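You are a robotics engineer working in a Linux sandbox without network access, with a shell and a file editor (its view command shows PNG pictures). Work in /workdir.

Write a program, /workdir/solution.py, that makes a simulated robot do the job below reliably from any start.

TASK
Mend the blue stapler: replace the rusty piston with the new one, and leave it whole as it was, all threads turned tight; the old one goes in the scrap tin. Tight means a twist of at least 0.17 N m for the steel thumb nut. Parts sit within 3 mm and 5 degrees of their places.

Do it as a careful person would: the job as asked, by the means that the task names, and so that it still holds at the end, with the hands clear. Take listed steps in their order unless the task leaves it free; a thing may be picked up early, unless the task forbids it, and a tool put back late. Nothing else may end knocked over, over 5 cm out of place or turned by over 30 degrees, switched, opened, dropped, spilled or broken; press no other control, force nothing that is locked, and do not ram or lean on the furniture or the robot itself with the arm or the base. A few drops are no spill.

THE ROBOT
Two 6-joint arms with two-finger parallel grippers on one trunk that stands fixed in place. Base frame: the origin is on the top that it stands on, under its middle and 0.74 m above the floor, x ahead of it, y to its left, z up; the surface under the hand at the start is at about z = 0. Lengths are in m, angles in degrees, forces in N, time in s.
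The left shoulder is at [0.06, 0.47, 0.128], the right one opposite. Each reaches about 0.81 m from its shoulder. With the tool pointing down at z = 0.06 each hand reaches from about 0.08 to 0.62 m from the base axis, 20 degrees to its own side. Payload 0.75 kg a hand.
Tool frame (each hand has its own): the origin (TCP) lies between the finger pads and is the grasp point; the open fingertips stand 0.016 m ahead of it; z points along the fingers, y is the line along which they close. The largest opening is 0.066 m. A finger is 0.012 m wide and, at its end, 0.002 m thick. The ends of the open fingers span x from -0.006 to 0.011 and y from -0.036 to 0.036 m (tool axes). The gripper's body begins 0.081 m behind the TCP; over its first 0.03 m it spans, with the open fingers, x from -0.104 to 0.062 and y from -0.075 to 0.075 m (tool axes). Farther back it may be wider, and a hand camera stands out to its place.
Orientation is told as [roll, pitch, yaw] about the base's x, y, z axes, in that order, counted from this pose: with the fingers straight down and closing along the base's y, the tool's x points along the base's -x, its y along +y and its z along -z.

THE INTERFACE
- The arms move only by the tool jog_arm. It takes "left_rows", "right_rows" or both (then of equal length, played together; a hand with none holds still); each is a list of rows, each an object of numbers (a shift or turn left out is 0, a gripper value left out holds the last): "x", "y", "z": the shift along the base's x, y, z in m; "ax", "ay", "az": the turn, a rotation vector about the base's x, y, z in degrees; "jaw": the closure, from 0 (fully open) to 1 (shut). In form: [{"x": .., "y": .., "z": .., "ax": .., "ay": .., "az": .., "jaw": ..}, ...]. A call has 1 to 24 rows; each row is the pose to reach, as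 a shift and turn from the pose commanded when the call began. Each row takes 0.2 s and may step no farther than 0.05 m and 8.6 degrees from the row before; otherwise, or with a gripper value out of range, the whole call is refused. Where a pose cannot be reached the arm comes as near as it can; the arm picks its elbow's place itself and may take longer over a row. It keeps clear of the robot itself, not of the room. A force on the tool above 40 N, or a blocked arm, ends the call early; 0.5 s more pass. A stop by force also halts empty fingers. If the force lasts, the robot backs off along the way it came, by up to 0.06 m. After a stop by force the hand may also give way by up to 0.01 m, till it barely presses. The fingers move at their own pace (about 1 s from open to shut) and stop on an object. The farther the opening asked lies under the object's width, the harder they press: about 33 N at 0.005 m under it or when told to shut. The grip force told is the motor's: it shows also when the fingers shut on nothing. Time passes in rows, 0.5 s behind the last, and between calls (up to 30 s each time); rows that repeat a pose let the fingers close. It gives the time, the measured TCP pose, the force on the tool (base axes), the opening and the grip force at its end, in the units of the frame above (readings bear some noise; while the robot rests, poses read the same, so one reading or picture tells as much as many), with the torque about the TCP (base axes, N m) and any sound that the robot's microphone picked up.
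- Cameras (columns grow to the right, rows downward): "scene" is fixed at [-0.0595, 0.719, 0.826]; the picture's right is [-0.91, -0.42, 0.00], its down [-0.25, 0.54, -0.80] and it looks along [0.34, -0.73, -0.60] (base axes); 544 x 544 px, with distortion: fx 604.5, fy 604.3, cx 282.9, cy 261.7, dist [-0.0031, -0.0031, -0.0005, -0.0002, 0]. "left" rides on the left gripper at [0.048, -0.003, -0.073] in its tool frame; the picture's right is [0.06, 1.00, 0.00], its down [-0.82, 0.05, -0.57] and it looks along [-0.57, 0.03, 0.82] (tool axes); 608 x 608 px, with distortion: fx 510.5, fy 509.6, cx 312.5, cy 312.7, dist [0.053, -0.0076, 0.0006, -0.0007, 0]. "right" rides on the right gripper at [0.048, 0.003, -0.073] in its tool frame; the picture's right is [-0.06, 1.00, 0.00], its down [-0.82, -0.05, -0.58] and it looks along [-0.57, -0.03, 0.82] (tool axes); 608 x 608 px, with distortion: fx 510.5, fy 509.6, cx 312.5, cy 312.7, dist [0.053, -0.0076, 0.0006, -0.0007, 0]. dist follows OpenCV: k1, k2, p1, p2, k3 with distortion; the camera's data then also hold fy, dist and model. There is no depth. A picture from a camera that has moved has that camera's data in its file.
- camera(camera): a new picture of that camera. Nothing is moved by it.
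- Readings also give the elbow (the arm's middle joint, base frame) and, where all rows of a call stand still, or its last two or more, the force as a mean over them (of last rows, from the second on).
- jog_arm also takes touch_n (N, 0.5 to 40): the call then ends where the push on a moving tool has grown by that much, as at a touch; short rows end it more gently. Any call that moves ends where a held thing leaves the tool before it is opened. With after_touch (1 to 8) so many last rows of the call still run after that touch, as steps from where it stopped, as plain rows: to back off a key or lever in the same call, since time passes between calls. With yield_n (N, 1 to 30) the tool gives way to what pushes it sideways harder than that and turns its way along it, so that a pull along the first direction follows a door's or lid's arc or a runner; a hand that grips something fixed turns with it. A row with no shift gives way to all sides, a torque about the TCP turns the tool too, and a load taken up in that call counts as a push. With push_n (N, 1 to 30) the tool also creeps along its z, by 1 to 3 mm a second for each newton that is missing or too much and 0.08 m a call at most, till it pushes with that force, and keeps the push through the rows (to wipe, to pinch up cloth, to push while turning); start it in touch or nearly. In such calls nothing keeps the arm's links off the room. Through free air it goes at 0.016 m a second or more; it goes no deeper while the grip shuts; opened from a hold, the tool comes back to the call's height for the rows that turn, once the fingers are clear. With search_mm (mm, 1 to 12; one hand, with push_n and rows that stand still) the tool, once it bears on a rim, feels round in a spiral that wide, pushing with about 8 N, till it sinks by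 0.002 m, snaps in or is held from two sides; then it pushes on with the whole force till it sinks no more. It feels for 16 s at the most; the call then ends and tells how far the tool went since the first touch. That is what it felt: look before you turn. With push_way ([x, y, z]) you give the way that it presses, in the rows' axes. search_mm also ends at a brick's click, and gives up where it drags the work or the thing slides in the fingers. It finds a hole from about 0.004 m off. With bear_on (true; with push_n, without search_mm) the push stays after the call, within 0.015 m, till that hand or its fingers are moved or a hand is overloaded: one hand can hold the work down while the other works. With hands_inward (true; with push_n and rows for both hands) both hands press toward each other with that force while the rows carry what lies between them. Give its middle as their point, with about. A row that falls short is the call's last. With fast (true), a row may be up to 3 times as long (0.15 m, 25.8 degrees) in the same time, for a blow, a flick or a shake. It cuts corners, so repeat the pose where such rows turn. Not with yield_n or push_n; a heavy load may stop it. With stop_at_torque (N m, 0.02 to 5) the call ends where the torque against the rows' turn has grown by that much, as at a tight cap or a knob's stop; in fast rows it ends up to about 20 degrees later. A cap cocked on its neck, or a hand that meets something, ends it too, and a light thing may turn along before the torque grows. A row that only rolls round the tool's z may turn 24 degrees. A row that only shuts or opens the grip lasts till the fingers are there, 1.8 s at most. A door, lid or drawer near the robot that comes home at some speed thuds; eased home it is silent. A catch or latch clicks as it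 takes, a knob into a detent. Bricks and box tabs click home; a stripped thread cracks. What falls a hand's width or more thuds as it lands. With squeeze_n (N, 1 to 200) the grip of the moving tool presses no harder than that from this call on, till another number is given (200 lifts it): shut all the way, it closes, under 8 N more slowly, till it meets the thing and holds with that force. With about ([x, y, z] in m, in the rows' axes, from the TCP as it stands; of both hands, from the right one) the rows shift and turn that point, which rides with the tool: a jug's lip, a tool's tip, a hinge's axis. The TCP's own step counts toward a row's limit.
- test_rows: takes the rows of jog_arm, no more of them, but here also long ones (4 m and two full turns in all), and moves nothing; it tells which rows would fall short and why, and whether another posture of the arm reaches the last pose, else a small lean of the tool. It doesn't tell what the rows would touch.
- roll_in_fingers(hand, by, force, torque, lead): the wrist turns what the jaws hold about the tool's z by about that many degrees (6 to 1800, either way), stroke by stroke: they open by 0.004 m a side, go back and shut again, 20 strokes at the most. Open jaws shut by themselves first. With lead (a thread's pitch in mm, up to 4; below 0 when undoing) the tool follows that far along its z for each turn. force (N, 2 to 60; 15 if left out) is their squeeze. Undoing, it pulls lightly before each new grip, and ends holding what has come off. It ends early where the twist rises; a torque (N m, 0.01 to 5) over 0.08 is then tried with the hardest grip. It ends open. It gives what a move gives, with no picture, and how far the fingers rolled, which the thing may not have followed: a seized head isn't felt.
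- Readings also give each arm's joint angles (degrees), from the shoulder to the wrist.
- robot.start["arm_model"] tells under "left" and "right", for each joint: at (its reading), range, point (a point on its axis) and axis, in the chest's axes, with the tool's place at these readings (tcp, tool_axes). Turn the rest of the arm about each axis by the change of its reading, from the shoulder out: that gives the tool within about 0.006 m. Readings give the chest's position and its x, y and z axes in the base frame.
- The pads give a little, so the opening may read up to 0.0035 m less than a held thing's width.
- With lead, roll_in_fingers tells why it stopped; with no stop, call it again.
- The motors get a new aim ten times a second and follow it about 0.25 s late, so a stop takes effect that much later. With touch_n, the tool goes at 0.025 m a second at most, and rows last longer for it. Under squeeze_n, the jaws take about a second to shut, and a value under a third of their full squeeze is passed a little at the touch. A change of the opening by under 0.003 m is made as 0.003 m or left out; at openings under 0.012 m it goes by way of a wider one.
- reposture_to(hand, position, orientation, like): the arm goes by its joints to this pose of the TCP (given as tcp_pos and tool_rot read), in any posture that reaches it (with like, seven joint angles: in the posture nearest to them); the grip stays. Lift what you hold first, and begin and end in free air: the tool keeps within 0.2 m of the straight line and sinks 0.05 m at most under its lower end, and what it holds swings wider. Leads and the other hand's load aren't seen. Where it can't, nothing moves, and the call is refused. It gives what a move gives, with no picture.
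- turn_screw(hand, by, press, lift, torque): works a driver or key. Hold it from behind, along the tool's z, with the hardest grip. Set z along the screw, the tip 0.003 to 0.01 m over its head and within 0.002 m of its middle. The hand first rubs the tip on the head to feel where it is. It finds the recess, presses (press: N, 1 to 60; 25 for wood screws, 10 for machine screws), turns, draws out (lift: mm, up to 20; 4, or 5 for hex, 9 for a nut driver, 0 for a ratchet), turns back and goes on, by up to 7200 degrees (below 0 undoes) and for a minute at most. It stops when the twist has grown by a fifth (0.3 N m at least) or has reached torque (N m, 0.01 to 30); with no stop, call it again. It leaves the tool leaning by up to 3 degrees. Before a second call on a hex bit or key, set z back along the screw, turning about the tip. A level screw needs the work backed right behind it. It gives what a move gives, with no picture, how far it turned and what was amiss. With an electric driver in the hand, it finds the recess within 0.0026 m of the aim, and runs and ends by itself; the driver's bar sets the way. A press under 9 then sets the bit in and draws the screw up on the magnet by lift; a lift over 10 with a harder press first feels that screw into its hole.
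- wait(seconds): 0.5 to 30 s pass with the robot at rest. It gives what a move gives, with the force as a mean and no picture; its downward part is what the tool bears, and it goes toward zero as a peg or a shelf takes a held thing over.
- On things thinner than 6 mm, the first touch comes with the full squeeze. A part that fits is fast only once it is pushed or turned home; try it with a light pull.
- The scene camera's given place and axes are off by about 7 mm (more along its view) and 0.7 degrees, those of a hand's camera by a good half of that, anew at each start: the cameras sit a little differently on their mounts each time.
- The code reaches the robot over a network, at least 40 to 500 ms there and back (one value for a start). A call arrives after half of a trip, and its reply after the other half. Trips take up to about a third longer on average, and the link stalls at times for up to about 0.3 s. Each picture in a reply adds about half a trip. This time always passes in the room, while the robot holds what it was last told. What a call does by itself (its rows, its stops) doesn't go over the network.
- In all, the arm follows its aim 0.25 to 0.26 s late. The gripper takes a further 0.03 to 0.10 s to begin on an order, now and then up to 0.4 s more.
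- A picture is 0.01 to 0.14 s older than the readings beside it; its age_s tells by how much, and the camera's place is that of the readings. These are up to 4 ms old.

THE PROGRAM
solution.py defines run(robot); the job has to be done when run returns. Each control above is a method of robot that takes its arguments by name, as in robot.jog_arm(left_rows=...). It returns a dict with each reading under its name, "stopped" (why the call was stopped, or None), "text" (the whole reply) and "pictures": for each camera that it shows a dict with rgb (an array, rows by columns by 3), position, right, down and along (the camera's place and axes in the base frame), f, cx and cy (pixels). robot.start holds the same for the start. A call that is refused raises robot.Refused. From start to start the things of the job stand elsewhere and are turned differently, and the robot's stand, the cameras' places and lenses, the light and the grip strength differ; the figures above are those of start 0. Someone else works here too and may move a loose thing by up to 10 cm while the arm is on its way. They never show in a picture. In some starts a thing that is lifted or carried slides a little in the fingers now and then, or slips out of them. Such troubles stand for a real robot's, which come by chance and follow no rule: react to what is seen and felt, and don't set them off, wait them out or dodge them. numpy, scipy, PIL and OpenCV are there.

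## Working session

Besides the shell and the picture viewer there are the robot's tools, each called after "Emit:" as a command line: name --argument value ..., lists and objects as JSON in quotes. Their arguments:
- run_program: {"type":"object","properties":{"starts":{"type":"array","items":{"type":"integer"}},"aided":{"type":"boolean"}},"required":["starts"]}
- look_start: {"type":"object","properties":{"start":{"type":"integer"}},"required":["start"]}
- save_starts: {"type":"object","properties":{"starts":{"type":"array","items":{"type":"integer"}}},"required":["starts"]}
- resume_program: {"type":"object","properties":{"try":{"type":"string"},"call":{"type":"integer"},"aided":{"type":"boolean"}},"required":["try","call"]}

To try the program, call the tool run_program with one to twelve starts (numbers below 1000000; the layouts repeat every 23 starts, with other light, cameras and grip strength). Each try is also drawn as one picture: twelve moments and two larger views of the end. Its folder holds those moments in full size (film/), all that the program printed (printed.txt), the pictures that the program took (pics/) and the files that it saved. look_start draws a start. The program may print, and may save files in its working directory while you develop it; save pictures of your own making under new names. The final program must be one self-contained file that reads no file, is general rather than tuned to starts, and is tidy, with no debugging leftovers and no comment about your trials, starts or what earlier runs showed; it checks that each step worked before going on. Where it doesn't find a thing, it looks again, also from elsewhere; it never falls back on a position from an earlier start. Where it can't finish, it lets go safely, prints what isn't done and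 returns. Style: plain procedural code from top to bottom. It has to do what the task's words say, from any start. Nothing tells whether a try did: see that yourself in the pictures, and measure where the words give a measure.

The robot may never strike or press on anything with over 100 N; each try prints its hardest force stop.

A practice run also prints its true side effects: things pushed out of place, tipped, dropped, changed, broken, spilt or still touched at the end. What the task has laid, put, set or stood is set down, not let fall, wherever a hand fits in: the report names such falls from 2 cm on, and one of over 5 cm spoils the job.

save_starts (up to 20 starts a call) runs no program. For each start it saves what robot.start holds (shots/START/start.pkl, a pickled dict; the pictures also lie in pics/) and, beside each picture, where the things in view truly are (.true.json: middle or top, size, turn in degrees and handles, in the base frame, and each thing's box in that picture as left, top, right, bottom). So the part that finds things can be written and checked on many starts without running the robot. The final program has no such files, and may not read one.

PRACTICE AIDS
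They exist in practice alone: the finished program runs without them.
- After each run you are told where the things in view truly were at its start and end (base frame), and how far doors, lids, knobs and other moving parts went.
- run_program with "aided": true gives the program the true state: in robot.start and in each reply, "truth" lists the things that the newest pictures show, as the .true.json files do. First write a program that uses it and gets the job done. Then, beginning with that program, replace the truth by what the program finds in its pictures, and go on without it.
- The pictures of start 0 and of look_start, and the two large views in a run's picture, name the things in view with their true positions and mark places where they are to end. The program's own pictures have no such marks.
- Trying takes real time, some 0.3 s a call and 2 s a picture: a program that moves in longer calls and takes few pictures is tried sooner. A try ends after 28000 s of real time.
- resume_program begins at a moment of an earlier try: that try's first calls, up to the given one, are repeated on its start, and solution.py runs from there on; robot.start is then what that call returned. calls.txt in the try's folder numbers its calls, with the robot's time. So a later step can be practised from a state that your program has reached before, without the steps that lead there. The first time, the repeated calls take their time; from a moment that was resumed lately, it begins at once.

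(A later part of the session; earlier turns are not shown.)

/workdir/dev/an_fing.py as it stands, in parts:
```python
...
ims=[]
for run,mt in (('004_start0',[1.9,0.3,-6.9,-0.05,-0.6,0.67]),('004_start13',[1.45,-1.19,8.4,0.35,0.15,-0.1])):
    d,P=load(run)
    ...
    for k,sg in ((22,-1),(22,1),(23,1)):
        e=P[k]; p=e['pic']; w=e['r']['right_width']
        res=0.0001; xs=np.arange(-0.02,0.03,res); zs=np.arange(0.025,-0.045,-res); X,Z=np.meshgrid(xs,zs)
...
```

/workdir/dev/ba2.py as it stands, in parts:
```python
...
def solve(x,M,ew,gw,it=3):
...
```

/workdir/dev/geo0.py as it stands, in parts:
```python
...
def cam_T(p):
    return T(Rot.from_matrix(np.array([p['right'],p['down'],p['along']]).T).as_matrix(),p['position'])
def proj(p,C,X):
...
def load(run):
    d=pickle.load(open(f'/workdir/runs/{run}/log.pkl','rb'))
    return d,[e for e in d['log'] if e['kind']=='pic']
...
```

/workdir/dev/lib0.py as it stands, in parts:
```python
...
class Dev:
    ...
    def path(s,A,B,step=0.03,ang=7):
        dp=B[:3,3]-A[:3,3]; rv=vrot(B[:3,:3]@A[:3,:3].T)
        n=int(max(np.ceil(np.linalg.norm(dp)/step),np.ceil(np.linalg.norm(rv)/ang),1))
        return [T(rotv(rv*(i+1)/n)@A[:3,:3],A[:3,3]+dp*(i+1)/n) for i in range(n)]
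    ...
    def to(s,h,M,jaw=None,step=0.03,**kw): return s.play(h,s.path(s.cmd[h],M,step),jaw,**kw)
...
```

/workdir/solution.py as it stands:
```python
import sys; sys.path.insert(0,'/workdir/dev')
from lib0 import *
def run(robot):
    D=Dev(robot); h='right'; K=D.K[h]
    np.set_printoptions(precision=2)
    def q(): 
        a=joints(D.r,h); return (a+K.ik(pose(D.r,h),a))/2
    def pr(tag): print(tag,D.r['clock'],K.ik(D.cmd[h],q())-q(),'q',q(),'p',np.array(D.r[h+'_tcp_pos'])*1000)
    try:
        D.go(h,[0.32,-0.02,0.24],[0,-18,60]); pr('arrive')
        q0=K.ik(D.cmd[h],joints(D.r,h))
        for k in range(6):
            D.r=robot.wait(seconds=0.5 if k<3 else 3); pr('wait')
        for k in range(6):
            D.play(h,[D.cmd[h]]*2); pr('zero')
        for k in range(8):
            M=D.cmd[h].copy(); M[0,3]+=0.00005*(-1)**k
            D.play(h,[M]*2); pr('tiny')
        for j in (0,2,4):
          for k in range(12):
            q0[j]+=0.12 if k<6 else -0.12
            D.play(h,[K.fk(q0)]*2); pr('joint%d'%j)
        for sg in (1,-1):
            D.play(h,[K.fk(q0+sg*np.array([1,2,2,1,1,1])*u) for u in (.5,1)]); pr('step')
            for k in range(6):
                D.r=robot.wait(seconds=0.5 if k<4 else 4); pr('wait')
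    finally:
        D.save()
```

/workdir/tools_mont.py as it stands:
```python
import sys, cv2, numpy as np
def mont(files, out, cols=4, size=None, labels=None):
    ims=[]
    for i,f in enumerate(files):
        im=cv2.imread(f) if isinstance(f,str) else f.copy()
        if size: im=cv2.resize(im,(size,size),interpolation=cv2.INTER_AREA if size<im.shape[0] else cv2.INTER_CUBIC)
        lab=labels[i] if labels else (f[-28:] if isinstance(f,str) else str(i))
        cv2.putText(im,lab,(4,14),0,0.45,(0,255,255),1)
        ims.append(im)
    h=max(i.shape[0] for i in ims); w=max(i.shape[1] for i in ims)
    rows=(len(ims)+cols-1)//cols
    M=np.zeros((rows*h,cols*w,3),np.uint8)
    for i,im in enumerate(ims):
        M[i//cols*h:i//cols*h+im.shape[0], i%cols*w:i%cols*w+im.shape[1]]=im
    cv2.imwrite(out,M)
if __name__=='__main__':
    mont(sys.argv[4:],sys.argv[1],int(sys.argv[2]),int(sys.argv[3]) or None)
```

Emit:
run_program --starts '[2]' --aided true

```text
start 2: the program crashed; ended at 88 s after 65 calls; force stops 0; side effects: none; picture: runs/006_start2/film.png
truly, at the start (base frame, m): new piston middle [0.36, -0.289, 0.062], turned -90.0 degrees; stapler head cover middle [0.32, -0.03, 0.169], turned -90.0 degrees; steel thumb nut middle [0.32, 0.004, 0.188], turned -90.0 degrees; steel thumb nut middle [0.32, -0.064, 0.188], turned -90.0 degrees; scrap tin top [0.225, -0.315, 0.016], turned -90.0 degrees; clamped air stapler middle [0.32, -0.099, 0.103], turned -90.0 degrees; scrap tin middle [0.225, -0.315, 0.025], turned -90.0 degrees; seat foam middle [0.48, 0.6, 0.032]; service board middle [0.3, -0.08, 0.031], turned -90.0 degrees; bare seat pad middle [0.48, 0.6, 0.008], turned -94.0 degrees; stapler leaflet middle [0.589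, -0.113, 0.133], turned -89.0 degrees; staple strip middle [0.583, -0.37, 0.009], turned -92.0 degrees
truly, at the end (base frame, m): new piston middle [0.36, -0.289, 0.062], turned -90.0 degrees; stapler head cover middle [0.32, -0.03, 0.169], turned -90.0 degrees; steel thumb nut middle [0.32, 0.004, 0.188], turned -90.0 degrees; steel thumb nut middle [0.32, -0.064, 0.188], turned -90.0 degrees; scrap tin top [0.225, -0.315, 0.016], turned -90.0 degrees; clamped air stapler middle [0.32, -0.099, 0.103], turned -90.0 degrees; service board middle [0.3, -0.08, 0.031], turned -90.0 degrees; stapler leaflet middle [0.589, -0.113, 0.133], turned -89.0 degrees; tape measure middle [0.539, 0.17, 0.033], turned -69.0 degrees; scrap tin middle [0.225, -0.315, 0.025], turned -90.0 degrees; seat foam middle [0.48, 0.6, 0.032]; bare seat pad middle [0.48, 0.6, 0.008], turned -94.0 degrees
9.67 -0.29] p [318.  -21.3 234.5]
joint4 64.5 [ 0.09  0.15 -1.09 -0.63  0.36  0.27] q [59.89 20.4  62.5   0.64 80.32 -0.33] p [316.8 -22.8 234.3]
joint4 65.6 [ 0.1   0.14 -1.   -0.63  0.4   0.28] q [59.88 20.41 62.42  0.64 80.4  -0.34] p [316.9 -22.8 234.5]
joint4 66.7 [ 0.1   0.16 -1.03 -0.68  0.34  0.28] q [59.88 20.38 62.44  0.69 80.34 -0.34] p [317.  -22.7 234.7]
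joint4 67.8 [ 0.07  0.11 -0.92 -0.57  0.25  0.25] q [59.91 20.43 62.33  0.58 80.31 -0.31] p [317.3 -22.1 235.2]
joint4 68.9 [ 0.07  0.11 -0.92 -0.57  0.13  0.25] q [59.91 20.43 62.33  0.58 80.31 -0.31] p [317.3 -22.1 235.2]
joint4 70.0 [ 0.07  0.1  -0.91 -0.57  0.17  0.25] q [59.91 20.44 62.33  0.58 80.15 -0.31] p [317.5 -21.7 235.2]
joint4 71.1 [ 0.08  0.09 -0.84 -0.57  0.03  0.25] q [59.9  20.45 62.25  0.59 80.17 -0.31] p [317.6 -21.7 235.3]
joint4 72.2 [ 0.1   0.07 -0.92 -0.58  0.12  0.28] q [59.88 20.47 62.34  0.59 79.96 -0.34] p [318.2 -21.5 235.1]
step 73.3 [ 0.29  0.41 -0.47 -0.49  0.49  0.26] q [60.69 22.13 63.89  1.5  80.59  0.68] p [307.2 -19.5 209.9]
wait 74.5 [ 0.28  0.36 -0.51 -0.59  0.39  0.25] q [60.7  22.19 63.93  1.6  80.69  0.69] p [306.4 -19.7 209.2]
wait 75.7 [ 0.27  0.32 -0.48 -0.59  0.34  0.24] q [60.71 22.22 63.9   1.6  80.74  0.69] p [306.3 -19.7 208.9]
wait 76.9 [ 0.27  0.33 -0.51 -0.59  0.36  0.24] q [60.71 22.21 63.93  1.6  80.71  0.7 ] p [306.2 -19.7 208.7]
wait 78.0 [ 0.27  0.27 -0.52 -0.59  0.34  0.24] q [60.71 22.28 63.94  1.6  80.74  0.7 ] p [306.3 -19.6 208.4]
wait 82.8 [ 0.2   0.2  -0.53 -0.58  0.26  0.22] q [60.78 22.34 63.94  1.6  80.82  0.72] p [306.  -19.5 207.6]
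wait 87.5 [ 0.18  0.14 -0.54 -0.58  0.24  0.2 ] q [60.8  22.41 63.96  1.59 80.84  0.74] p [305.6 -19.5 207.1]
Traceback (most recent call last):
  File "solution.py", line 24, in run
    D.play(h,[K.fk(q0+sg*np.array([1,2,2,1,1,1])*u) for u in (.5,1)]); pr('step')
    ~~~~~~^^^^^^^^^^^^^^^^^^^^^^^^^^^^^^^^^^^^^^^^^^^^^^^^^^^^^^^^^^^
  File "/workdir/dev/lib0.py", line 63, in play
    r=s.rb.jog_arm(**{h+'_rows':s.rows(h,part,jaw)},**kw)
Refused: row 1 steps farther than a row can; nothing moved
```

```bash
cd /workdir; cat $(ls -d runs/*_start2 | tail -1)/printed.txt
```

```text
arrive 2.6 [ 0.65  0.93 -1.55 -0.57 -0.05 -0.06] q [59.33 19.62 62.97  0.58 80.13  0.  ] p [320.2 -27.1 238.6]
wait 3.9 [ 0.58  0.77 -1.4  -0.6   0.2   0.06] q [59.4  19.77 62.82  0.61 79.88 -0.12] p [320.4 -25.5 238.6]
wait 5.0 [ 0.51  0.74 -1.3  -0.61  0.17  0.14] q [59.47 19.8  62.71  0.62 79.91 -0.2 ] p [320.2 -25.1 238.7]
wait 6.2 [ 0.51  0.7  -1.23 -0.61  0.15  0.14] q [59.47 19.84 62.65  0.62 79.93 -0.2 ] p [320.4 -24.8 238.7]
wait 9.9 [ 0.5   0.64 -1.16 -0.62  0.19  0.19] q [59.48 19.91 62.58  0.63 79.88 -0.25] p [320.4 -24.3 238.8]
wait 13.6 [ 0.48  0.63 -1.11 -0.61  0.2   0.16] q [59.5  19.92 62.52  0.62 79.88 -0.22] p [320.1 -24.  238.7]
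wait 17.3 [ 0.47  0.55 -1.08 -0.61  0.25  0.15] q [59.51 19.99 62.5   0.62 79.83 -0.21] p [320.1 -23.7 238.5]
zero 18.4 [ 0.46  0.55 -1.09 -0.6   0.26  0.14] q [59.52 20.   62.51  0.62 79.82 -0.2 ] p [320.  -23.6 238.4]
zero 19.5 [ 0.45  0.54 -1.08 -0.6   0.27  0.14] q [59.53 20.01 62.5   0.61 79.81 -0.2 ] p [320.  -23.5 238.3]
zero 20.6 [ 0.4   0.54 -1.08 -0.6   0.27  0.14] q [59.58 20.01 62.5   0.61 79.81 -0.2 ] p [320.  -23.5 238.3]
zero 21.7 [ 0.4   0.53 -1.07 -0.6   0.26  0.14] q [59.58 20.02 62.49  0.61 79.82 -0.2 ] p [320.  -23.4 238.3]
zero 22.8 [ 0.4   0.47 -1.07 -0.6   0.27  0.13] q [59.58 20.07 62.48  0.61 79.81 -0.19] p [320.  -23.3 238.2]
zero 23.9 [ 0.4   0.47 -1.03 -0.6   0.28  0.13] q [59.58 20.07 62.44  0.61 79.8  -0.19] p [320.  -23.3 238.1]
tiny 24.9 [ 0.39  0.47 -1.03 -0.6   0.28  0.12] q [59.58 20.08 62.44  0.61 79.8  -0.19] p [320.  -23.2 238. ]
tiny 26.0 [ 0.4   0.46 -1.04 -0.6   0.29  0.13] q [59.58 20.08 62.45  0.61 79.79 -0.19] p [320.  -23.2 237.9]
tiny 27.1 [ 0.39  0.46 -1.03 -0.6   0.29  0.12] q [59.59 20.09 62.44  0.61 79.79 -0.19] p [320.  -23.1 237.9]
tiny 28.2 [ 0.39  0.46 -1.04 -0.67  0.3   0.18] q [59.59 20.08 62.46  0.68 79.78 -0.24] p [319.9 -23.1 237.8]
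tiny 29.3 [ 0.39  0.47 -1.07 -0.66  0.32  0.17] q [59.59 20.08 62.48  0.68 79.76 -0.24] p [319.9 -23.1 237.6]
tiny 30.4 [ 0.39  0.42 -1.   -0.67  0.25  0.18] q [59.59 20.12 62.42  0.68 79.83 -0.24] p [319.9 -23.1 237.5]
tiny 31.5 [ 0.39  0.38 -1.02 -0.66  0.26  0.17] q [59.59 20.17 62.43  0.68 79.82 -0.24] p [319.9 -23.1 237.4]
tiny 32.6 [ 0.39  0.37 -1.01 -0.66  0.26  0.17] q [59.59 20.18 62.43  0.68 79.82 -0.23] p [319.9 -23.  237.3]
joint0 33.7 [ 0.51  0.37 -1.02 -0.66  0.27  0.17] q [59.59 20.18 62.44  0.68 79.8  -0.23] p [319.9 -23.  237.2]
joint0 34.8 [ 0.49  0.34 -1.05 -0.67  0.27  0.29] q [59.73 20.2  62.46  0.68 79.81 -0.35] p [318.6 -22.  237.1]
joint0 35.9 [ 0.53  0.35 -1.07 -0.67  0.29  0.31] q [59.81 20.2  62.49  0.69 79.79 -0.37] p [318.1 -21.7 236.9]
joint0 37.0 [ 0.44  0.35 -1.08 -0.67  0.29  0.3 ] q [60.02 20.19 62.5   0.68 79.78 -0.36] p [316.4 -20.8 236.9]
joint0 38.0 [ 0.4   0.38 -1.13 -0.68  0.33  0.33] q [60.18 20.17 62.55  0.69 79.75 -0.39] p [315.2 -20.3 236.7]
joint0 39.1 [ 0.33  0.33 -1.07 -0.69  0.3   0.35] q [60.37 20.21 62.48  0.7  79.78 -0.41] p [314.  -19.2 236.7]
joint0 40.2 [ 0.21  0.32 -1.05 -0.69  0.3   0.34] q [60.37 20.22 62.47  0.7  79.78 -0.4 ] p [314.  -19.1 236.7]
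joint0 41.3 [ 0.09  0.32 -1.06 -0.69  0.31  0.34] q [60.37 20.22 62.48  0.7  79.77 -0.4 ] p [314.  -19.1 236.6]
joint0 42.4 [-0.03  0.32 -1.06 -0.69  0.31  0.34] q [60.37 20.22 62.48  0.7  79.77 -0.4 ] p [314.  -19.1 236.6]
joint0 43.6 [-0.08  0.3  -1.03 -0.66  0.25  0.22] q [60.3  20.25 62.45  0.67 79.83 -0.28] p [314.5 -19.5 236.4]
joint0 44.6 [-0.02  0.22 -0.98 -0.67  0.23  0.25] q [60.12 20.32 62.4   0.68 79.85 -0.31] p [315.8 -20.  236.5]
joint0 45.7 [-0.02  0.23 -0.98 -0.66  0.22  0.22] q [60.   20.32 62.4   0.67 79.86 -0.28] p [316.9 -20.7 236.6]
joint2 46.8 [-0.01  0.22 -0.8  -0.66  0.22  0.22] q [59.99 20.32 62.34  0.67 79.86 -0.28] p [317.  -20.7 236.6]
joint2 48.0 [ 0.    0.22 -0.96 -0.67  0.45  0.24] q [59.98 20.32 62.62  0.68 79.63 -0.3 ] p [317.3 -20.7 235.3]
joint2 49.1 [ 0.06  0.21 -0.85 -0.67  0.52  0.24] q [59.92 20.33 62.63  0.68 79.56 -0.3 ] p [317.4 -20.6 235. ]
joint2 50.2 [ 0.07  0.23 -1.06 -0.67  0.77  0.26] q [59.91 20.31 62.95  0.68 79.31 -0.32] p [317.6 -20.7 233.5]
joint2 51.2 [ 0.06  0.25 -1.   -0.57  0.31  0.24] q [59.92 20.29 63.02  0.58 79.77 -0.3 ] p [316.9 -22.4 232.7]
joint2 52.3 [ 0.06  0.26 -0.89 -0.57  0.32  0.24] q [59.92 20.29 63.03  0.58 79.76 -0.3 ] p [316.9 -22.4 232.6]
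joint2 53.4 [ 0.06  0.22 -0.96 -0.57  0.26  0.24] q [59.92 20.33 62.98  0.58 79.82 -0.3 ] p [316.9 -22.4 232.4]
joint2 54.5 [ 0.06  0.22 -1.   -0.57  0.28  0.24] q [59.92 20.32 62.9   0.58 79.8  -0.3 ] p [317.  -22.2 232.9]
joint2 55.6 [ 0.08  0.23 -0.94 -0.57  0.14  0.25] q [59.9  20.31 62.72  0.59 79.94 -0.31] p [317.3 -22.2 234. ]
joint2 56.7 [ 0.08  0.2  -0.98 -0.52  0.44  0.25] q [59.9  20.35 62.64  0.54 79.64 -0.31] p [317.9 -21.1 234.6]
joint2 57.8 [ 0.08  0.15 -1.11 -0.52  0.45  0.25] q [59.9  20.39 62.65  0.54 79.63 -0.31] p [317.9 -21.1 234.5]
joint2 58.9 [ 0.05  0.14 -1.21 -0.47  0.44  0.22] q [59.93 20.4  62.63  0.48 79.63 -0.28] p [317.9 -21.  234.5]
joint4 60.1 [ 0.05  0.14 -1.21 -0.47  0.56  0.22] q [59.93 20.4  62.63  0.48 79.63 -0.28] p [317.9 -21.  234.5]
joint4 61.2 [ 0.06  0.14 -1.22 -0.47  0.69  0.23] q [59.92 20.4  62.64  0.48 79.63 -0.29] p [318.  -21.1 234.5]
joint4 62.3 [ 0.06  0.14 -1.17 -0.47  0.81  0.23] q [59.92 20.4  62.59  0.48 79.63 -0.29] p [318.  -21.1 234.5]
joint4 63.4 [ 0.07  0.16 -1.2  -0.47  0.89  0.23] q [59.91 20.38 62.62  0.48 79.67 -0.29] p [318.  -21.3 234.5]
joint4 64.5 [ 0.09  0.15 -1.09 -0.63  0.36  0.27] q [59.89 20.4  62.5   0.64 80.32 -0.33] p [316.8 -22.8 234.3]
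joint4 65.6 [ 0.1   0.14 -1.   -0.63  0.4   0.28] q [59.88 20.41 62.42  0.64 80.4  -0.34] p [316.9 -22.8 234.5]
joint4 66.7 [ 0.1   0.16 -1.03 -0.68  0.34  0.28] q [59.88 20.38 62.44  0.69 80.34 -0.34] p [317.  -22.7 234.7]
joint4 67.8 [ 0.07  0.11 -0.92 -0.57  0.25  0.25] q [59.91 20.43 62.33  0.58 80.31 -0.31] p [317.3 -22.1 235.2]
joint4 68.9 [ 0.07  0.11 -0.92 -0.57  0.13  0.25] q [59.91 20.43 62.33  0.58 80.31 -0.31] p [317.3 -22.1 235.2]
joint4 70.0 [ 0.07  0.1  -0.91 -0.57  0.17  0.25] q [59.91 20.44 62.33  0.58 80.15 -0.31] p [317.5 -21.7 235.2]
joint4 71.1 [ 0.08  0.09 -0.84 -0.57  0.03  0.25] q [59.9  20.45 62.25  0.59 80.17 -0.31] p [317.6 -21.7 235.3]
joint4 72.2 [ 0.1   0.07 -0.92 -0.58  0.12  0.28] q [59.88 20.47 62.34  0.59 79.96 -0.34] p [318.2 -21.5 235.1]
step 73.3 [ 0.29  0.41 -0.47 -0.49  0.49  0.26] q [60.69 22.13 63.89  1.5  80.59  0.68] p [307.2 -19.5 209.9]
wait 74.5 [ 0.28  0.36 -0.51 -0.59  0.39  0.25] q [60.7  22.19 63.93  1.6  80.69  0.69] p [306.4 -19.7 209.2]
wait 75.7 [ 0.27  0.32 -0.48 -0.59  0.34  0.24] q [60.71 22.22 63.9   1.6  80.74  0.69] p [306.3 -19.7 208.9]
wait 76.9 [ 0.27  0.33 -0.51 -0.59  0.36  0.24] q [60.71 22.21 63.93  1.6  80.71  0.7 ] p [306.2 -19.7 208.7]
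wait 78.0 [ 0.27  0.27 -0.52 -0.59  0.34  0.24] q [60.71 22.28 63.94  1.6  80.74  0.7 ] p [306.3 -19.6 208.4]
wait 82.8 [ 0.2   0.2  -0.53 -0.58  0.26  0.22] q [60.78 22.34 63.94  1.6  80.82  0.72] p [306.  -19.5 207.6]
wait 87.5 [ 0.18  0.14 -0.54 -0.58  0.24  0.2 ] q [60.8  22.41 63.96  1.59 80.84  0.74] p [305.6 -19.5 207.1]
Traceback (most recent call last):
  File "solution.py", line 24, in run
    D.play(h,[K.fk(q0+sg*np.array([1,2,2,1,1,1])*u) for u in (.5,1)]); pr('step')
    ~~~~~~^^^^^^^^^^^^^^^^^^^^^^^^^^^^^^^^^^^^^^^^^^^^^^^^^^^^^^^^^^^
  File "/workdir/dev/lib0.py", line 63, in play
    r=s.rb.jog_arm(**{h+'_rows':s.rows(h,part,jaw)},**kw)
Refused: row 1 steps farther than a row can; nothing moved
```

```bash
cd /workdir; mkdir -p src; cat > src/10_head.py <<'E'
"""Mend the blue stapler: change its piston and put it together again, with the right arm.

Lengths are in mm and angles in degrees, except where the robot is spoken to.
The hand camera is matched against the edges of the known things. That tells where they
are, and it calibrates the arm's joints and the camera's mount as the work goes on.
"""
import cv2
import numpy as np
from scipy.spatial import ConvexHull
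from scipy.spatial.transform import Rotation

S = {}  # all that is known in this run
UP = np.array([0.0, 0.0, 1.0])


class Unfinished(Exception):
    """A step that could not be done."""


# ---------------------------------------------------------------- poses

def turn(vector):
    return cv2.Rodrigues(np.radians(np.asarray(vector, float)))[0]


def turn_of(matrix):
    return Rotation.from_matrix(matrix[:3, :3]).as_rotvec(degrees=True)


def pose(place=(0, 0, 0), axes=np.eye(3)):
    matrix = np.eye(4)
    matrix[:3, :3], matrix[:3, 3] = axes, place
    return matrix


def small(six):
    return pose(six[:3], turn(six[3:]))


def flat(x, y, yaw, z=0.0):
    return pose((x, y, z), turn((0, 0, yaw)))


def inverse(matrix):
    return pose(-matrix[:3, :3].T @ matrix[:3, 3], matrix[:3, :3].T)


def apply(matrix, points):
    return np.asarray(points, float) @ matrix[:3, :3].T + matrix[:3, 3]


def shifted(matrix, shift):
    return pose(matrix[:3, 3] + shift, matrix[:3, :3])


def unit(vectors):
    return vectors / (np.linalg.norm(vectors, axis=-1, keepdims=True) + 1e-12)


def heading(matrix):
    return np.degrees(np.arctan2(matrix[1, 0], matrix[0, 0]))


def tilt(matrix):
    return np.degrees(np.arccos(np.clip(matrix[2, 2], -1, 1)))


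def wrapped(angle, period=360.0):
    return (angle + period / 2) % period - period / 2


def tool_axes(yaw, lean=0.0, roll=0.0):
    """Fingers down and closing across the heading yaw, with the wrist leaning back by lean."""
    return turn((0, 0, yaw)) @ turn((0, -lean, 0)) @ turn((roll, 0, 0)) @ np.diag([-1.0, 1.0, -1.0])


E
cat > src/20_shapes.py <<'E'
# ---------------------------------------------------------------- shapes of the things

def line(a, b, step):
    """Samples along an edge: place, direction and spacing of each."""
    a, b = np.array(a, float), np.array(b, float)
    length = np.linalg.norm(b - a)
    count = max(int(length / step), 2)
    share = (np.arange(count)[:, None] + 1) / (count + 1)
    return np.c_[a + share * (b - a), np.tile((b - a) / length, (count, 1)), np.full(count, length / count)]


def outline(corners, z, step):
    return np.vstack([line((*a, z), (*b, z), step) for a, b in zip(corners, np.roll(corners, -1, 0))])


def rim(radius, z, middle=(0, 0), step=1.5):
    count = max(int(2 * np.pi * radius / step), 12)
    angle = np.arange(count) * 2 * np.pi / count
    c, s, one = np.cos(angle), np.sin(angle), np.ones(count)
    return np.c_[middle[0] + radius * c, middle[1] + radius * s, z * one, -s, c, 0 * one,
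                 2 * np.pi * radius / count * one]


def oblong(x0, x1, y0, y1):
    return np.array([(x0, y0), (x1, y0), (x1, y1), (x0, y1)], float)


def hull(points):
    """A convex solid: its planes and its corners."""
    found = ConvexHull(points)
    return np.unique(found.equations.round(6), axis=0), np.asarray(points, float)[found.vertices]


def prism(corners, z0, z1):
    return hull([(x, y, z) for x, y in corners for z in (z0, z1)])


def drum(radius, z0, z1, middle=(0, 0)):
    return prism(rim(radius, 0, middle, radius / 2.6)[:, :2], z0, z1)


def shape(edges=(), solids=(), rods=()):
    """Edges to match, solids that hide things, and upright rods (x, y, radius, z0, z1) seen by their flanks."""
    return {"edges": np.vstack([np.zeros((0, 7)), *edges]), "solids": list(solids), "rods": list(rods)}


BOARD_TOP, BLOCK_TOP, HEAD_TOP, COVER_TOP, STUD_TOP = 12.0, 62.0, 157.0, 181.0, 193.0
STUDS = [(0.0, 34.0), (0.0, -34.0)]
HOLES = [(40.0, -259.0), (40.0, -331.0)]
QUARTER = [(26.0, 25.0), (23.3, 35.0), (16.0, 42.3), (6.0, 45.0)]
HALF = QUARTER + [(-x, y) for x, y in QUARTER[::-1]]
OVAL = np.array(HALF + [(-x, -y) for x, y in HALF])
STOPS = ([oblong(x - 5.7, x + 5.7, y - 9.7, y + 9.7) for x in (-62.5, 62.5) for y in (18.5, -128.5)]
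         + [oblong(x - 9.7, x + 9.7, y - 5.7, y + 5.7) for x in (-18.6, 18.6) for y in (62.5, -172.5)])
BOARD_PLAN, BLOCK_PLAN, PLATE_PLAN = oblong(-170, 130, -390, 290), oblong(20, 60, -351, -239), oblong(-54.2, 54.2, -165, 55)

# The board and the stapler have their origin on the table, under the bore; y runs from the handle to the nose.
BOARD = shape(
    [outline(BOARD_PLAN, BOARD_TOP, 10), outline(BLOCK_PLAN, BLOCK_TOP, 3), rim(7.4, BLOCK_TOP, HOLES[1], 3)]
    + [outline(stop, 23.8, 3) for stop in STOPS],
    [prism(BLOCK_PLAN, BOARD_TOP, BLOCK_TOP)])
STAPLER = shape(
    [outline(PLATE_PLAN, 20.7, 6)],
    [prism(OVAL, 135, HEAD_TOP), drum(26, 65, 135), prism(oblong(-20, 20, -165, 0), 88, 132),
     prism(oblong(-13, 13, -185, 10), 21, 60), prism(oblong(-11, 11, -160, -130), 60, 90),
     prism(oblong(-8, 8, -195, -165), 102, 118), prism(oblong(-28, 28, -120, -45), 21, 50)])
COVER = shape([outline(OVAL, 24, 2)], [prism(OVAL, 0, 24)])
NUT = shape([rim(11.9, 14.1), rim(3.25, 14.1)], [drum(12.3, 4, 14)])
PISTON = shape([rim(15.5, 53.1), rim(5, 84)], [drum(15.5, 42, 53), drum(5, 53, 84)], [(0, 0, 5, 56, 83)])


def finger_shape(side):
    """One finger of the shut hand, in the tool's frame."""
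    back, front = np.array([-2.0, 0, 16]), np.array([8.0, 0, 16])
    back_root, front_root = np.array([-11.0, 0, -45]), np.array([20.0, 8.0, -25])
    mirror = np.array([1, side, 1])
    edges = [line(a * mirror, b * mirror, 2) for a, b in
             ((back, front), (back, back_root), (np.array([8.3, 1.5, 15]), front_root))]
    body = np.array([(-2.5, -0.5, 16.5), (8.5, -0.5, 16.5), (-2.5, 2.5, 16.5), (9, 2.5, 16.5),
                     (-14, -0.5, -60), (30, -0.5, -60), (-14, 16, -60), (32, 16, -60)])
    slide = np.array([(x, y, z) for x in (-14, 18) for y in (3, 70) for z in (-70, -38)])
    return shape(edges), shape(solids=[hull(body * mirror), hull(slide * mirror)])


FINGER_EDGES, FINGER_BODIES = zip(finger_shape(-1), finger_shape(1))


E
cat > src/30_match.py <<'E'
# ---------------------------------------------------------------- matching shapes to a picture

def camera_pose(picture):
    axes = Rotation.from_matrix(np.array([picture["right"], picture["down"], picture["along"]]).T).as_matrix()
    return pose(1000 * np.array(picture["position"]), axes)


def pixels(picture, points):
    """Where points given in the camera's frame show in its picture."""
    x, y = np.moveaxis(points[..., :2] / np.maximum(points[..., 2:], 1.0), -1, 0)
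    k1, k2, p1, p2, k3 = picture.get("dist", np.zeros(5))
    r2 = np.minimum(x * x + y * y, 2.0)
    bulge = 1 + r2 * (k1 + r2 * (k2 + r2 * k3))
    u = x * bulge + 2 * p1 * x * y + p2 * (r2 + 2 * x * x)
    v = y * bulge + 2 * p2 * x * y + p1 * (r2 + 2 * y * y)
    return np.stack([picture["cx"] + picture["f"] * u, picture["cy"] + picture.get("fy", picture["f"]) * v], -1)


def inside(picture, spots, margin=5):
    height, width = picture["rgb"].shape[:2]
    return ((spots > margin) & (spots < np.array([width, height]) - 1 - margin)).all(-1)


def read_at(image, spots):
    grid = spots.reshape(-1, 2).astype(np.float32)
    count = len(grid)
    grid = np.resize(grid, (count // 1024 + 1, 1024, 2))
    values = cv2.remap(image, grid, None, cv2.INTER_LINEAR, borderMode=cv2.BORDER_REPLICATE)
    return values.reshape(-1, *image.shape[2:])[:count].reshape(spots.shape[:-1] + image.shape[2:])


def hidden(points, things):
    """Which points the things hide from the camera; all in the camera's frame."""
    covered = np.zeros(len(points), bool)
    for form, place in things:
        back = inverse(place)
        local, eye = apply(back, points), back[:3, 3]
        for planes, _ in form["solids"]:
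            at_point = local @ planes[:, :3].T + planes[:, 3] + 0.4
            rise = planes[:, :3] @ eye + planes[:, 3] + 0.4 - at_point
            cut = -at_point / np.where(np.abs(rise) < 1e-9, 1e-9, rise)
            enters = np.where(rise <= -1e-9, cut, 0).max(1).clip(0)
            leaves = np.where(rise > -1e-9, cut, 1).min(1).clip(max=1)
            covered |= enters < leaves
    return covered


def edges_seen(form, place):
    """A shape's edges together with the flanks of its rods as the camera sees them."""
    edges, eye = [form["edges"]], inverse(place)[:3, 3]
    for x, y, radius, z0, z1 in form["rods"]:
        away = np.hypot(eye[0] - x, eye[1] - y)
        if away > 1.5 * radius:
            for side in (-1, 1):
                angle = np.arctan2(eye[1] - y, eye[0] - x) + side * np.arccos(radius / away)
                foot = (x + radius * np.cos(angle), y + radius * np.sin(angle))
                edges.append(line((*foot, z0), (*foot, z1), 1.5))
    return np.vstack(edges)


def samples(picture, forms, places, blockers):
    """The edge samples in view: whose they are, their own place, pixel, normal and weight."""
    edges = [edges_seen(form, place) for form, place in zip(forms, places)]
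    owner = np.concatenate([np.full(len(e), i) for i, e in enumerate(edges)])
    points = np.vstack([apply(place, e[:, :3]) for e, place in zip(edges, places)])
    along = np.vstack([e[:, 3:6] @ place[:3, :3].T for e, place in zip(edges, places)])
    edges = np.vstack(edges)
    spots = pixels(picture, points)
    along = (pixels(picture, points + 0.1 * along) - spots) * 10 * edges[:, 6:]
    keep = (points[:, 2] > 20) & inside(picture, spots)
    keep[keep] = ~hidden(points[keep], list(zip(forms, places)) + blockers)
    normal = unit(along[keep])[:, ::-1] * (-1, 1)
    weight = np.minimum(np.linalg.norm(along[keep], axis=1) / 8, 1)
    return owner[keep], edges[keep, :3], spots[keep], normal, weight


def edge_maps(picture):
    """For each of eight directions, how far each pixel is from an edge of that direction."""
    if "maps" not in picture:
        soft = cv2.GaussianBlur(np.sqrt(picture["rgb"].astype(np.float32) + 12) * 22, (0, 0), 1.3)
        gx, gy = cv2.Sobel(soft, cv2.CV_32F, 1, 0), cv2.Sobel(soft, cv2.CV_32F, 0, 1)
        found = cv2.Canny(gx.astype(np.int16), gy.astype(np.int16), 11, 22, L2gradient=True) > 0
        angle = np.degrees(np.arctan2(2 * (gx * gy).sum(2), (gx * gx - gy * gy).sum(2))) / 2
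        picture["maps"] = np.array([
            cv2.distanceTransform(np.uint8(~(found & (np.abs(wrapped(angle - 22.5 * k, 180)) < 19))), cv2.DIST_L2, 3)
            for k in range(8)])
    return picture["maps"]


def closeness(picture, spots, normal, width):
    """From 0 to 1: how near each spot is to an edge that runs its way."""
    maps = edge_maps(picture)
    way = np.round(np.degrees(np.arctan2(normal[..., 1], normal[..., 0])) / 22.5).astype(int) % 8
    column = np.round(spots[..., 0]).astype(int).clip(0, maps.shape[2] - 1)
    row = np.round(spots[..., 1]).astype(int).clip(0, maps.shape[1] - 1)
    near = 1 / (1 + (maps[way, row, column] / width) ** 2)
    return np.where(inside(picture, spots, 0), near, 0.25)


def rough_step(picture, spots, normal, weight, slope):
    """Search, in units of the uncertainty, for the step that lays most samples on edges."""
    some = slice(None, None, len(spots) // 220 + 1)
    spots, normal, weight, slope = spots[some], normal[some], weight[some], slope[some]
    _, size, ways = np.linalg.svd(slope.reshape(-1, slope.shape[2]), full_matrices=False)
    size = size / np.sqrt(len(spots))
    ways, size = ways[size > 0.5], size[size > 0.5]
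    if not len(size) or size[0] < 1.3:
        return np.zeros(slope.shape[2])
    moves = (slope @ ways.T).reshape(-1, len(size)).T
    random = np.random.default_rng(0)
    tries = random.normal(size=(int(np.clip(150 * size[0], 600, 5000)), len(size))) * 1.3
    tries[0] = 0
    width = np.clip(size[0] / 4, 2, 8)
    for _ in range(7):
        near = closeness(picture, spots + (tries @ moves).reshape(len(tries), -1, 2), normal, width)
        score = near @ weight / weight.sum() - 0.004 * (tries ** 2).sum(1)
        best = tries[np.argsort(-score)[:40]]
        scatter = random.normal(size=(15 * len(best), len(size))) * np.minimum(0.7 * width / size, 0.6)
        tries = np.vstack([best, np.repeat(best, 15, 0) + scatter])
        width = max(0.7 * width, 1.5)
    return best[0] @ ways


def edge_offsets(picture, spots, normal, reach):
    """How far along its normal each sample is from the picture's edge, and whether there is one."""
    if "soft" not in picture:
        picture["soft"] = cv2.GaussianBlur(picture["rgb"].astype(np.float32), (0, 0), 0.8)
    steps = np.arange(-reach - 1, reach + 1.1, 0.5)
    along = normal[:, ::-1] * (-1, 1)
    across = spots[:, None] + steps[:, None] * normal[:, None]
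    colours = sum(read_at(picture["soft"], across + k * along[:, None]) for k in (-2, 0, 2)) / 3
    rise = np.linalg.norm(colours[:, 2:] - colours[:, :-2], axis=2)
    before, at, after, steps = rise[:, :-2], rise[:, 1:-1], rise[:, 2:], steps[2:-2]
    peak = (at >= before) & (at >= after) & (at > 1.5 + 0.012 * colours[:, 2:-2].mean(2))
    merit = peak * np.sqrt(at) * np.exp(-(steps / reach) ** 2)
    pick = np.arange(len(spots)), merit.argmax(1)
    bend = np.minimum(before[pick] - 2 * at[pick] + after[pick], -1e-6)
    return steps[pick[1]] + 0.25 * (before[pick] - after[pick]) / bend, peak[pick]


def match(picture, forms, places_at, mean, spread, blockers=(), rough=True, noise=1.5):
    """Adjust numbers (mean, with the covariance spread) till the shapes at places_at(numbers) fit the picture.

    Gives the numbers, their new covariance, and for each shape the share of its edges that fit and their amount.
    """
    values, vectors = np.linalg.eigh(spread)
    root = vectors * np.sqrt(values.clip(1e-12))
    step, certainty = np.zeros(len(mean)), np.eye(len(mean))
    for reach in ([0, 0] if rough else []) + [4, 3, 2.5, 2, 2]:
        places = places_at(mean + root @ step)
        owner, points, spots, normal, weight = samples(picture, forms, places, list(blockers))
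        if len(spots) < 8:
            return mean, spread, np.zeros(len(forms)), np.zeros(len(forms))
        slope = np.zeros((len(spots), 2, len(mean)))
        for k in range(len(mean)):
            nudged = np.array(places_at(mean + root @ step + 1e-3 * root[:, k]))[owner]
            moved = np.einsum("nij,nj->ni", nudged[:, :3, :3], points) + nudged[:, :3, 3]
            slope[:, :, k] = (pixels(picture, moved) - spots) / 1e-3
        if reach == 0:
            scale = 0.3 if step.any() else 1.0
            step = step + scale * rough_step(picture, spots, normal, weight, scale * slope)
            continue
        offset, found = edge_offsets(picture, spots, normal, reach)
        slope = np.einsum("ni,nik->nk", normal, slope)
        change = np.zeros(len(mean))
        for _ in range(4):
            miss = offset - slope @ change
            trust = found * weight / (1 + (miss / (0.4 * reach)) ** 2) / noise ** 2
            certainty = np.eye(len(mean)) + slope.T @ (slope * trust[:, None])
            change = np.linalg.solve(certainty, slope.T @ (trust * offset) - step)
        step = step + change
    amount = np.bincount(owner, weight, len(forms))
    fitting = np.bincount(owner, weight * (found & (np.abs(miss) < 1.2)), len(forms))
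    return mean + root @ step, root @ np.linalg.solve(certainty, root.T), fitting / (amount + 1e-9), amount


E
cat > src/40_arm.py <<'E'
# ---------------------------------------------------------------- the arm's geometry

JOINTS = [0, 1, 3, 4, 5, 6]
# The calibration: joint zeros, camera mount, what those two miss nearby, the board, and the play of stapler and cover.
ZEROS, MOUNT, NEARBY, PLACE, PLAY, LID = (slice(a, b) for a, b in
                                          ((0, 6), (6, 12), (12, 18), (18, 21), (21, 24), (24, 27)))
DOUBT = np.array([1.2, 0.7, 0.7, 2.2, 1.0, 2.5, 3, 3, 7, 0.5, 0.5, 0.5, 0.7, 0.7, 0.7, 0.15, 0.15, 0.15,
                  12, 12, 1.2, 0.3, 0.3, 0.15, 0.2, 0.2, 0.3])


def learn_arm(start):
    model = start["arm_model"]["right"]
    chest = pose(1000 * np.array(start["chest position"]), np.array(start["chest axes"]).T)
    S["rest"] = np.array(model["at"])[JOINTS]
    S["limits"] = np.array(model["range"])[JOINTS]
    S["pivots"] = apply(chest, 1000 * np.array(model["point"])[JOINTS])
    S["axes"] = unit(np.array(model["axis"])[JOINTS] @ chest[:3, :3].T)
    axes = Rotation.from_matrix(chest[:3, :3] @ np.array(model["tool_axes"]).T).as_matrix()
    S["tool"] = pose(apply(chest, 1000 * np.array(model["tcp"])), axes)
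    S["mount"] = inverse(S["tool"]) @ camera_pose(start["pictures"]["right"])
    S["x"], S["spread"] = np.zeros(len(DOUBT)), np.diag(DOUBT ** 2)
    S["q"] = S["aim"] = S["rest"].copy()
    S["seen from"] = S["tool"]
    S["width"] = 1000 * start["right_width"]


def chain(q):
    """The tool's pose at these joint angles, with each joint's pivot and axis."""
    link, pivots, axes = np.eye(4), [], []
    for pivot, axis, angle in zip(S["pivots"], S["axes"], q - S["rest"]):
        pivots.append(apply(link, pivot))
        axes.append(link[:3, :3] @ axis)
        about = turn(axis * angle)
        link = link @ pose(pivot - about @ pivot, about)
    return link @ S["tool"], np.array(pivots), np.array(axes)


def angles_for(goal, q):
    """The joint angles near q that bring the tool to a pose, and by how much they miss it."""
    for _ in range(40):
        tool, pivots, axes = chain(q)
        error = np.r_[goal[:3, 3] - tool[:3, 3], 3 * turn_of(goal @ inverse(tool))]
        if np.linalg.norm(error) < 0.002:
            break
        slope = np.c_[np.radians(np.cross(axes, tool[:3, 3] - pivots)), 3 * axes].T
        change = np.linalg.solve(slope.T @ slope + 0.002 * np.eye(6), slope.T @ error)
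        q = q + change * min(1, 20 / np.abs(change).max())
    return q, np.linalg.norm(error)


def hand(x=None, q=None):
    """Where the tool truly is."""
    x = S["x"] if x is None else x
    tool = chain((S["q"] if q is None else q) + x[ZEROS])[0]
    return pose(tool[:3, 3] + x[NEARBY][:3], turn(x[NEARBY][3:]) @ tool[:3, :3])


def readings_for(goal, q=None):
    """The joint readings at which the tool truly has this pose, and by how much they miss it."""
    x = S["x"]
    goal = pose(goal[:3, 3] - x[NEARBY][:3], turn(-x[NEARBY][3:]) @ goal[:3, :3])
    q, miss = angles_for(goal, (S["q"] if q is None else q) + x[ZEROS])
    return q - x[ZEROS], miss


def lens(x=None):
    """The hand camera's true pose in the tool's frame."""
    return S["mount"] @ small((S["x"] if x is None else x)[MOUNT])


def board(x=None):
    return flat(*(S["x"] if x is None else x)[PLACE])


def stapler(x=None):
    return board(x) @ flat(*(S["x"] if x is None else x)[PLAY])


def cover_seat(x=None):
    return stapler(x) @ flat(*(S["x"] if x is None else x)[LID], HEAD_TOP)


def fingers(x=None):
    """The poses of the two fingers in the camera's frame."""
    return [inverse(lens(x)) @ pose((0, side * S["width"] / 2, 0)) for side in (-1, 1)]


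E
cat > dev/build.py <<'E'
import glob
def source(upto='99'):
    return ''.join(open(f).read() for f in sorted(glob.glob('/workdir/src/*.py')) if f.split('/')[-1][:2]<=upto)
if __name__=='__main__':
    open('/workdir/solution.py','w').write(source().rstrip()+'\n')
E
cat > dev/core.py <<'E'
import sys,pickle,time,glob,os,json
sys.path.insert(0,'/workdir/dev'); sys.path.insert(0,'/workdir')
import build
from tools_mont import mont
exec(compile(build.source(),'core_src','exec'))
np.set_printoptions(precision=2,suppress=True,linewidth=200)
def overlay(picture,forms,places,blockers=(),im=None,scale=1):
    if im is None:
        im=picture['rgb'][...,::-1].copy()
        if scale!=1: im=cv2.resize(im,None,fx=scale,fy=scale,interpolation=cv2.INTER_CUBIC)
    owner,pts,spots,normal,w=samples(picture,forms,places,list(blockers))
    if len(spots):
        off,found=edge_offsets(picture,spots,normal,2)
        for u,o,f in zip(spots,off,found):
            cv2.circle(im,tuple(int(a) for a in np.round(((u+.5)*scale-.5)*16)),16,(0,255,0) if f and abs(o)<1.2 else (0,0,255),-1,cv2.LINE_AA,4)
    return im
def wire(picture,things,im,col=(255,255,0),scale=1):
    for form,place in things:
        for planes,pts in form['solids']:
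            P=apply(place,pts); P=P[P[:,2]>3]
            if len(P)<3: continue
            h=cv2.convexHull((pixels(picture,P).clip(-3000,3000)*scale).astype(np.int32)); cv2.polylines(im,[h],True,col,1)
    return im
E
cat > dev/fit_fing.py <<'E'
from core import *
from scipy.optimize import least_squares
# fit the finger edges in 3D from pictures at several openings
D=[]
for run,mt in (('004_start0',[1.9,0.3,-6.9,-0.05,-0.6,0.67]),('004_start13',[1.45,-1.19,8.4,0.35,0.15,-0.1])):
    d=pickle.load(open(f'/workdir/runs/{run}/log.pkl','rb')); learn_arm(d['start']); print(S['mount'])
    P=[e for e in d['log'] if e['kind']=='pic']
    D.append((S['mount'].copy(),np.array(mt),[(P[k]['pic'],P[k]['r']['right_width']*1000) for k in (1,5,12,15,17,22,23,24,25)]))
g0=np.array([-2,0,16, 8,0,16, -11,0, 8.3,1.5, 20,8.0])
def ed(g,side):
    m=np.array([1,side,1]); a=g[:3];b=g[3:6]
    L=[(a,b,6),(a,np.r_[g[6:8],-45],25),(np.r_[g[8:10],15],np.r_[g[10:12],-25],20)]
    pts=[];tan=[]
    for p,q,n in L:
        t=(np.arange(n)[:,None]+1)/(n+1); pts.append((p+t*(q-p))*m); tan.append(np.tile(unit((q-p)*m),(n,1)))
    return np.vstack(pts),np.vstack(tan)
def pr(x,i,p,w,tan=False):
    H=inverse(D[i][0]@small(x[12+6*i:18+6*i])); o=[];o2=[]
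    for s in (-1,1):
        pts,t=ed(x[:12],s); pts=pts+[0,s*w/2,0]; o.append(pixels(p,apply(H,pts))); o2.append(pixels(p,apply(H,pts+.1*t)))
    o=np.vstack(o)
    return (o,unit(np.vstack(o2)-o)[:,::-1]*(-1,1)) if tan else o
x0=np.r_[g0,D[0][1],D[1][1]]; x=x0.copy()
for R in (16,12,8,5,3,2,2):
    M=[]
    for i in range(2):
        for p,w in D[i][2]:
            uv,n=pr(x,i,p,w,True)
            st=np.arange(-R,R+.1,.5); col=read_at(cv2.GaussianBlur(p['rgb'].astype('f4'),(0,0),.8),uv[:,None]+st[:,None]*n[:,None])
            if R>3:
                g=np.linalg.norm(col[:,2:]-col[:,:-2],axis=2); off=st[1:-1][g.argmax(1)]; f=g.max(1)>8
            else: off,f=edge_offsets(p,uv,n,R)
            M.append((i,p,w,uv+off[:,None]*n,n,f&inside(p,uv)))
    def res(x): return np.concatenate([((pr(x,i,p,w)-t)*n).sum(1)[f]*.3 for i,p,w,t,n,f in M]+[(x-x0)/np.r_[np.full(12,3),[.4,.4,.4,.15,.15,.15]*2]])
    s=least_squares(res,x,loss='cauchy',f_scale=.3*R/3); x=s.x; print(R,np.median(np.abs(res(x)))/.3,x)
ims=[]
for i in range(2):
  for p,w in D[i][2][-4:]:
    im=p['rgb'][...,::-1].copy()
    for u in pr(x,i,p,w): cv2.circle(im,tuple(int(a) for a in u*16),20,(0,255,0),-1,cv2.LINE_AA,4)
    H=inverse(D[i][0]@small(x[12+6*i:18+6*i]))
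    wire(p,[(FINGER_BODIES[k],H@pose((0,s*w/2,0))) for k,s in enumerate((-1,1))],im)
    ims.append(im)
mont(ims,'/workdir/tmp/a.png',4,480)
E
cd dev; python3 fit_fing.py
```

```text
[[ -0.06  -0.82  -0.57  47.44]
 [  1.    -0.05  -0.04   2.45]
 [ -0.    -0.57   0.82 -74.2 ]
 [  0.     0.     0.     1.  ]]
[[ -0.06  -0.82  -0.57  47.86]
 [  1.    -0.05  -0.04   2.57]
 [  0.    -0.57   0.82 -73.76]
 [  0.     0.     0.     1.  ]]
16 0.40072209334177655 [ -1.96   0.1   16.73   8.26  -0.11  15.81 -19.59   4.07   8.52   2.44  18.24  14.4    1.34   0.45  -6.86  -0.07  -0.11  -0.25   1.49  -1.36   8.31   0.36   0.2   -0.16]
12 0.2639549472687479 [ -1.62  -0.09  16.16   8.04   0.03  16.25 -23.61   6.03   8.39   2.83  16.87  18.76   1.36   0.45  -6.92  -0.08  -0.1   -0.37   1.65  -1.37   8.39   0.37   0.13  -0.18]
8 0.212111538289768 [ -1.67  -0.05  16.3    8.     0.05  16.25 -23.99   6.24   8.44   2.61  16.38  20.22   1.27   0.47  -6.91  -0.08  -0.05  -0.36   1.67  -1.37   8.39   0.37   0.12  -0.18]
5 0.09917829299973589 [ -1.74  -0.02  16.29   7.99   0.06  16.29 -23.94   6.22   8.41   2.54  16.27  20.45   1.25   0.49  -6.92  -0.08  -0.04  -0.35   1.7   -1.35   8.4    0.37   0.11  -0.16]
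3 0.12604111188069683 [ -1.63  -0.02  16.28   8.     0.1   16.5  -23.93   6.25   8.56   2.48  16.38  20.51   1.23   0.37  -6.91  -0.07  -0.03  -0.36   1.7   -1.49   8.4    0.36   0.11  -0.16]
2 0.11611920320689108 [ -1.58  -0.02  16.28   7.99   0.1   16.54 -23.94   6.27   8.61   2.44  16.41  20.58   1.22   0.34  -6.91  -0.07  -0.03  -0.36   1.73  -1.54   8.4    0.36   0.09  -0.15]
2 0.11745694960991182 [ -1.6   -0.02  16.29   7.99   0.09  16.49 -23.93   6.27   8.61   2.41  16.39  20.61   1.23   0.34  -6.91  -0.07  -0.03  -0.36   1.72  -1.53   8.4    0.36   0.09  -0.15]
```

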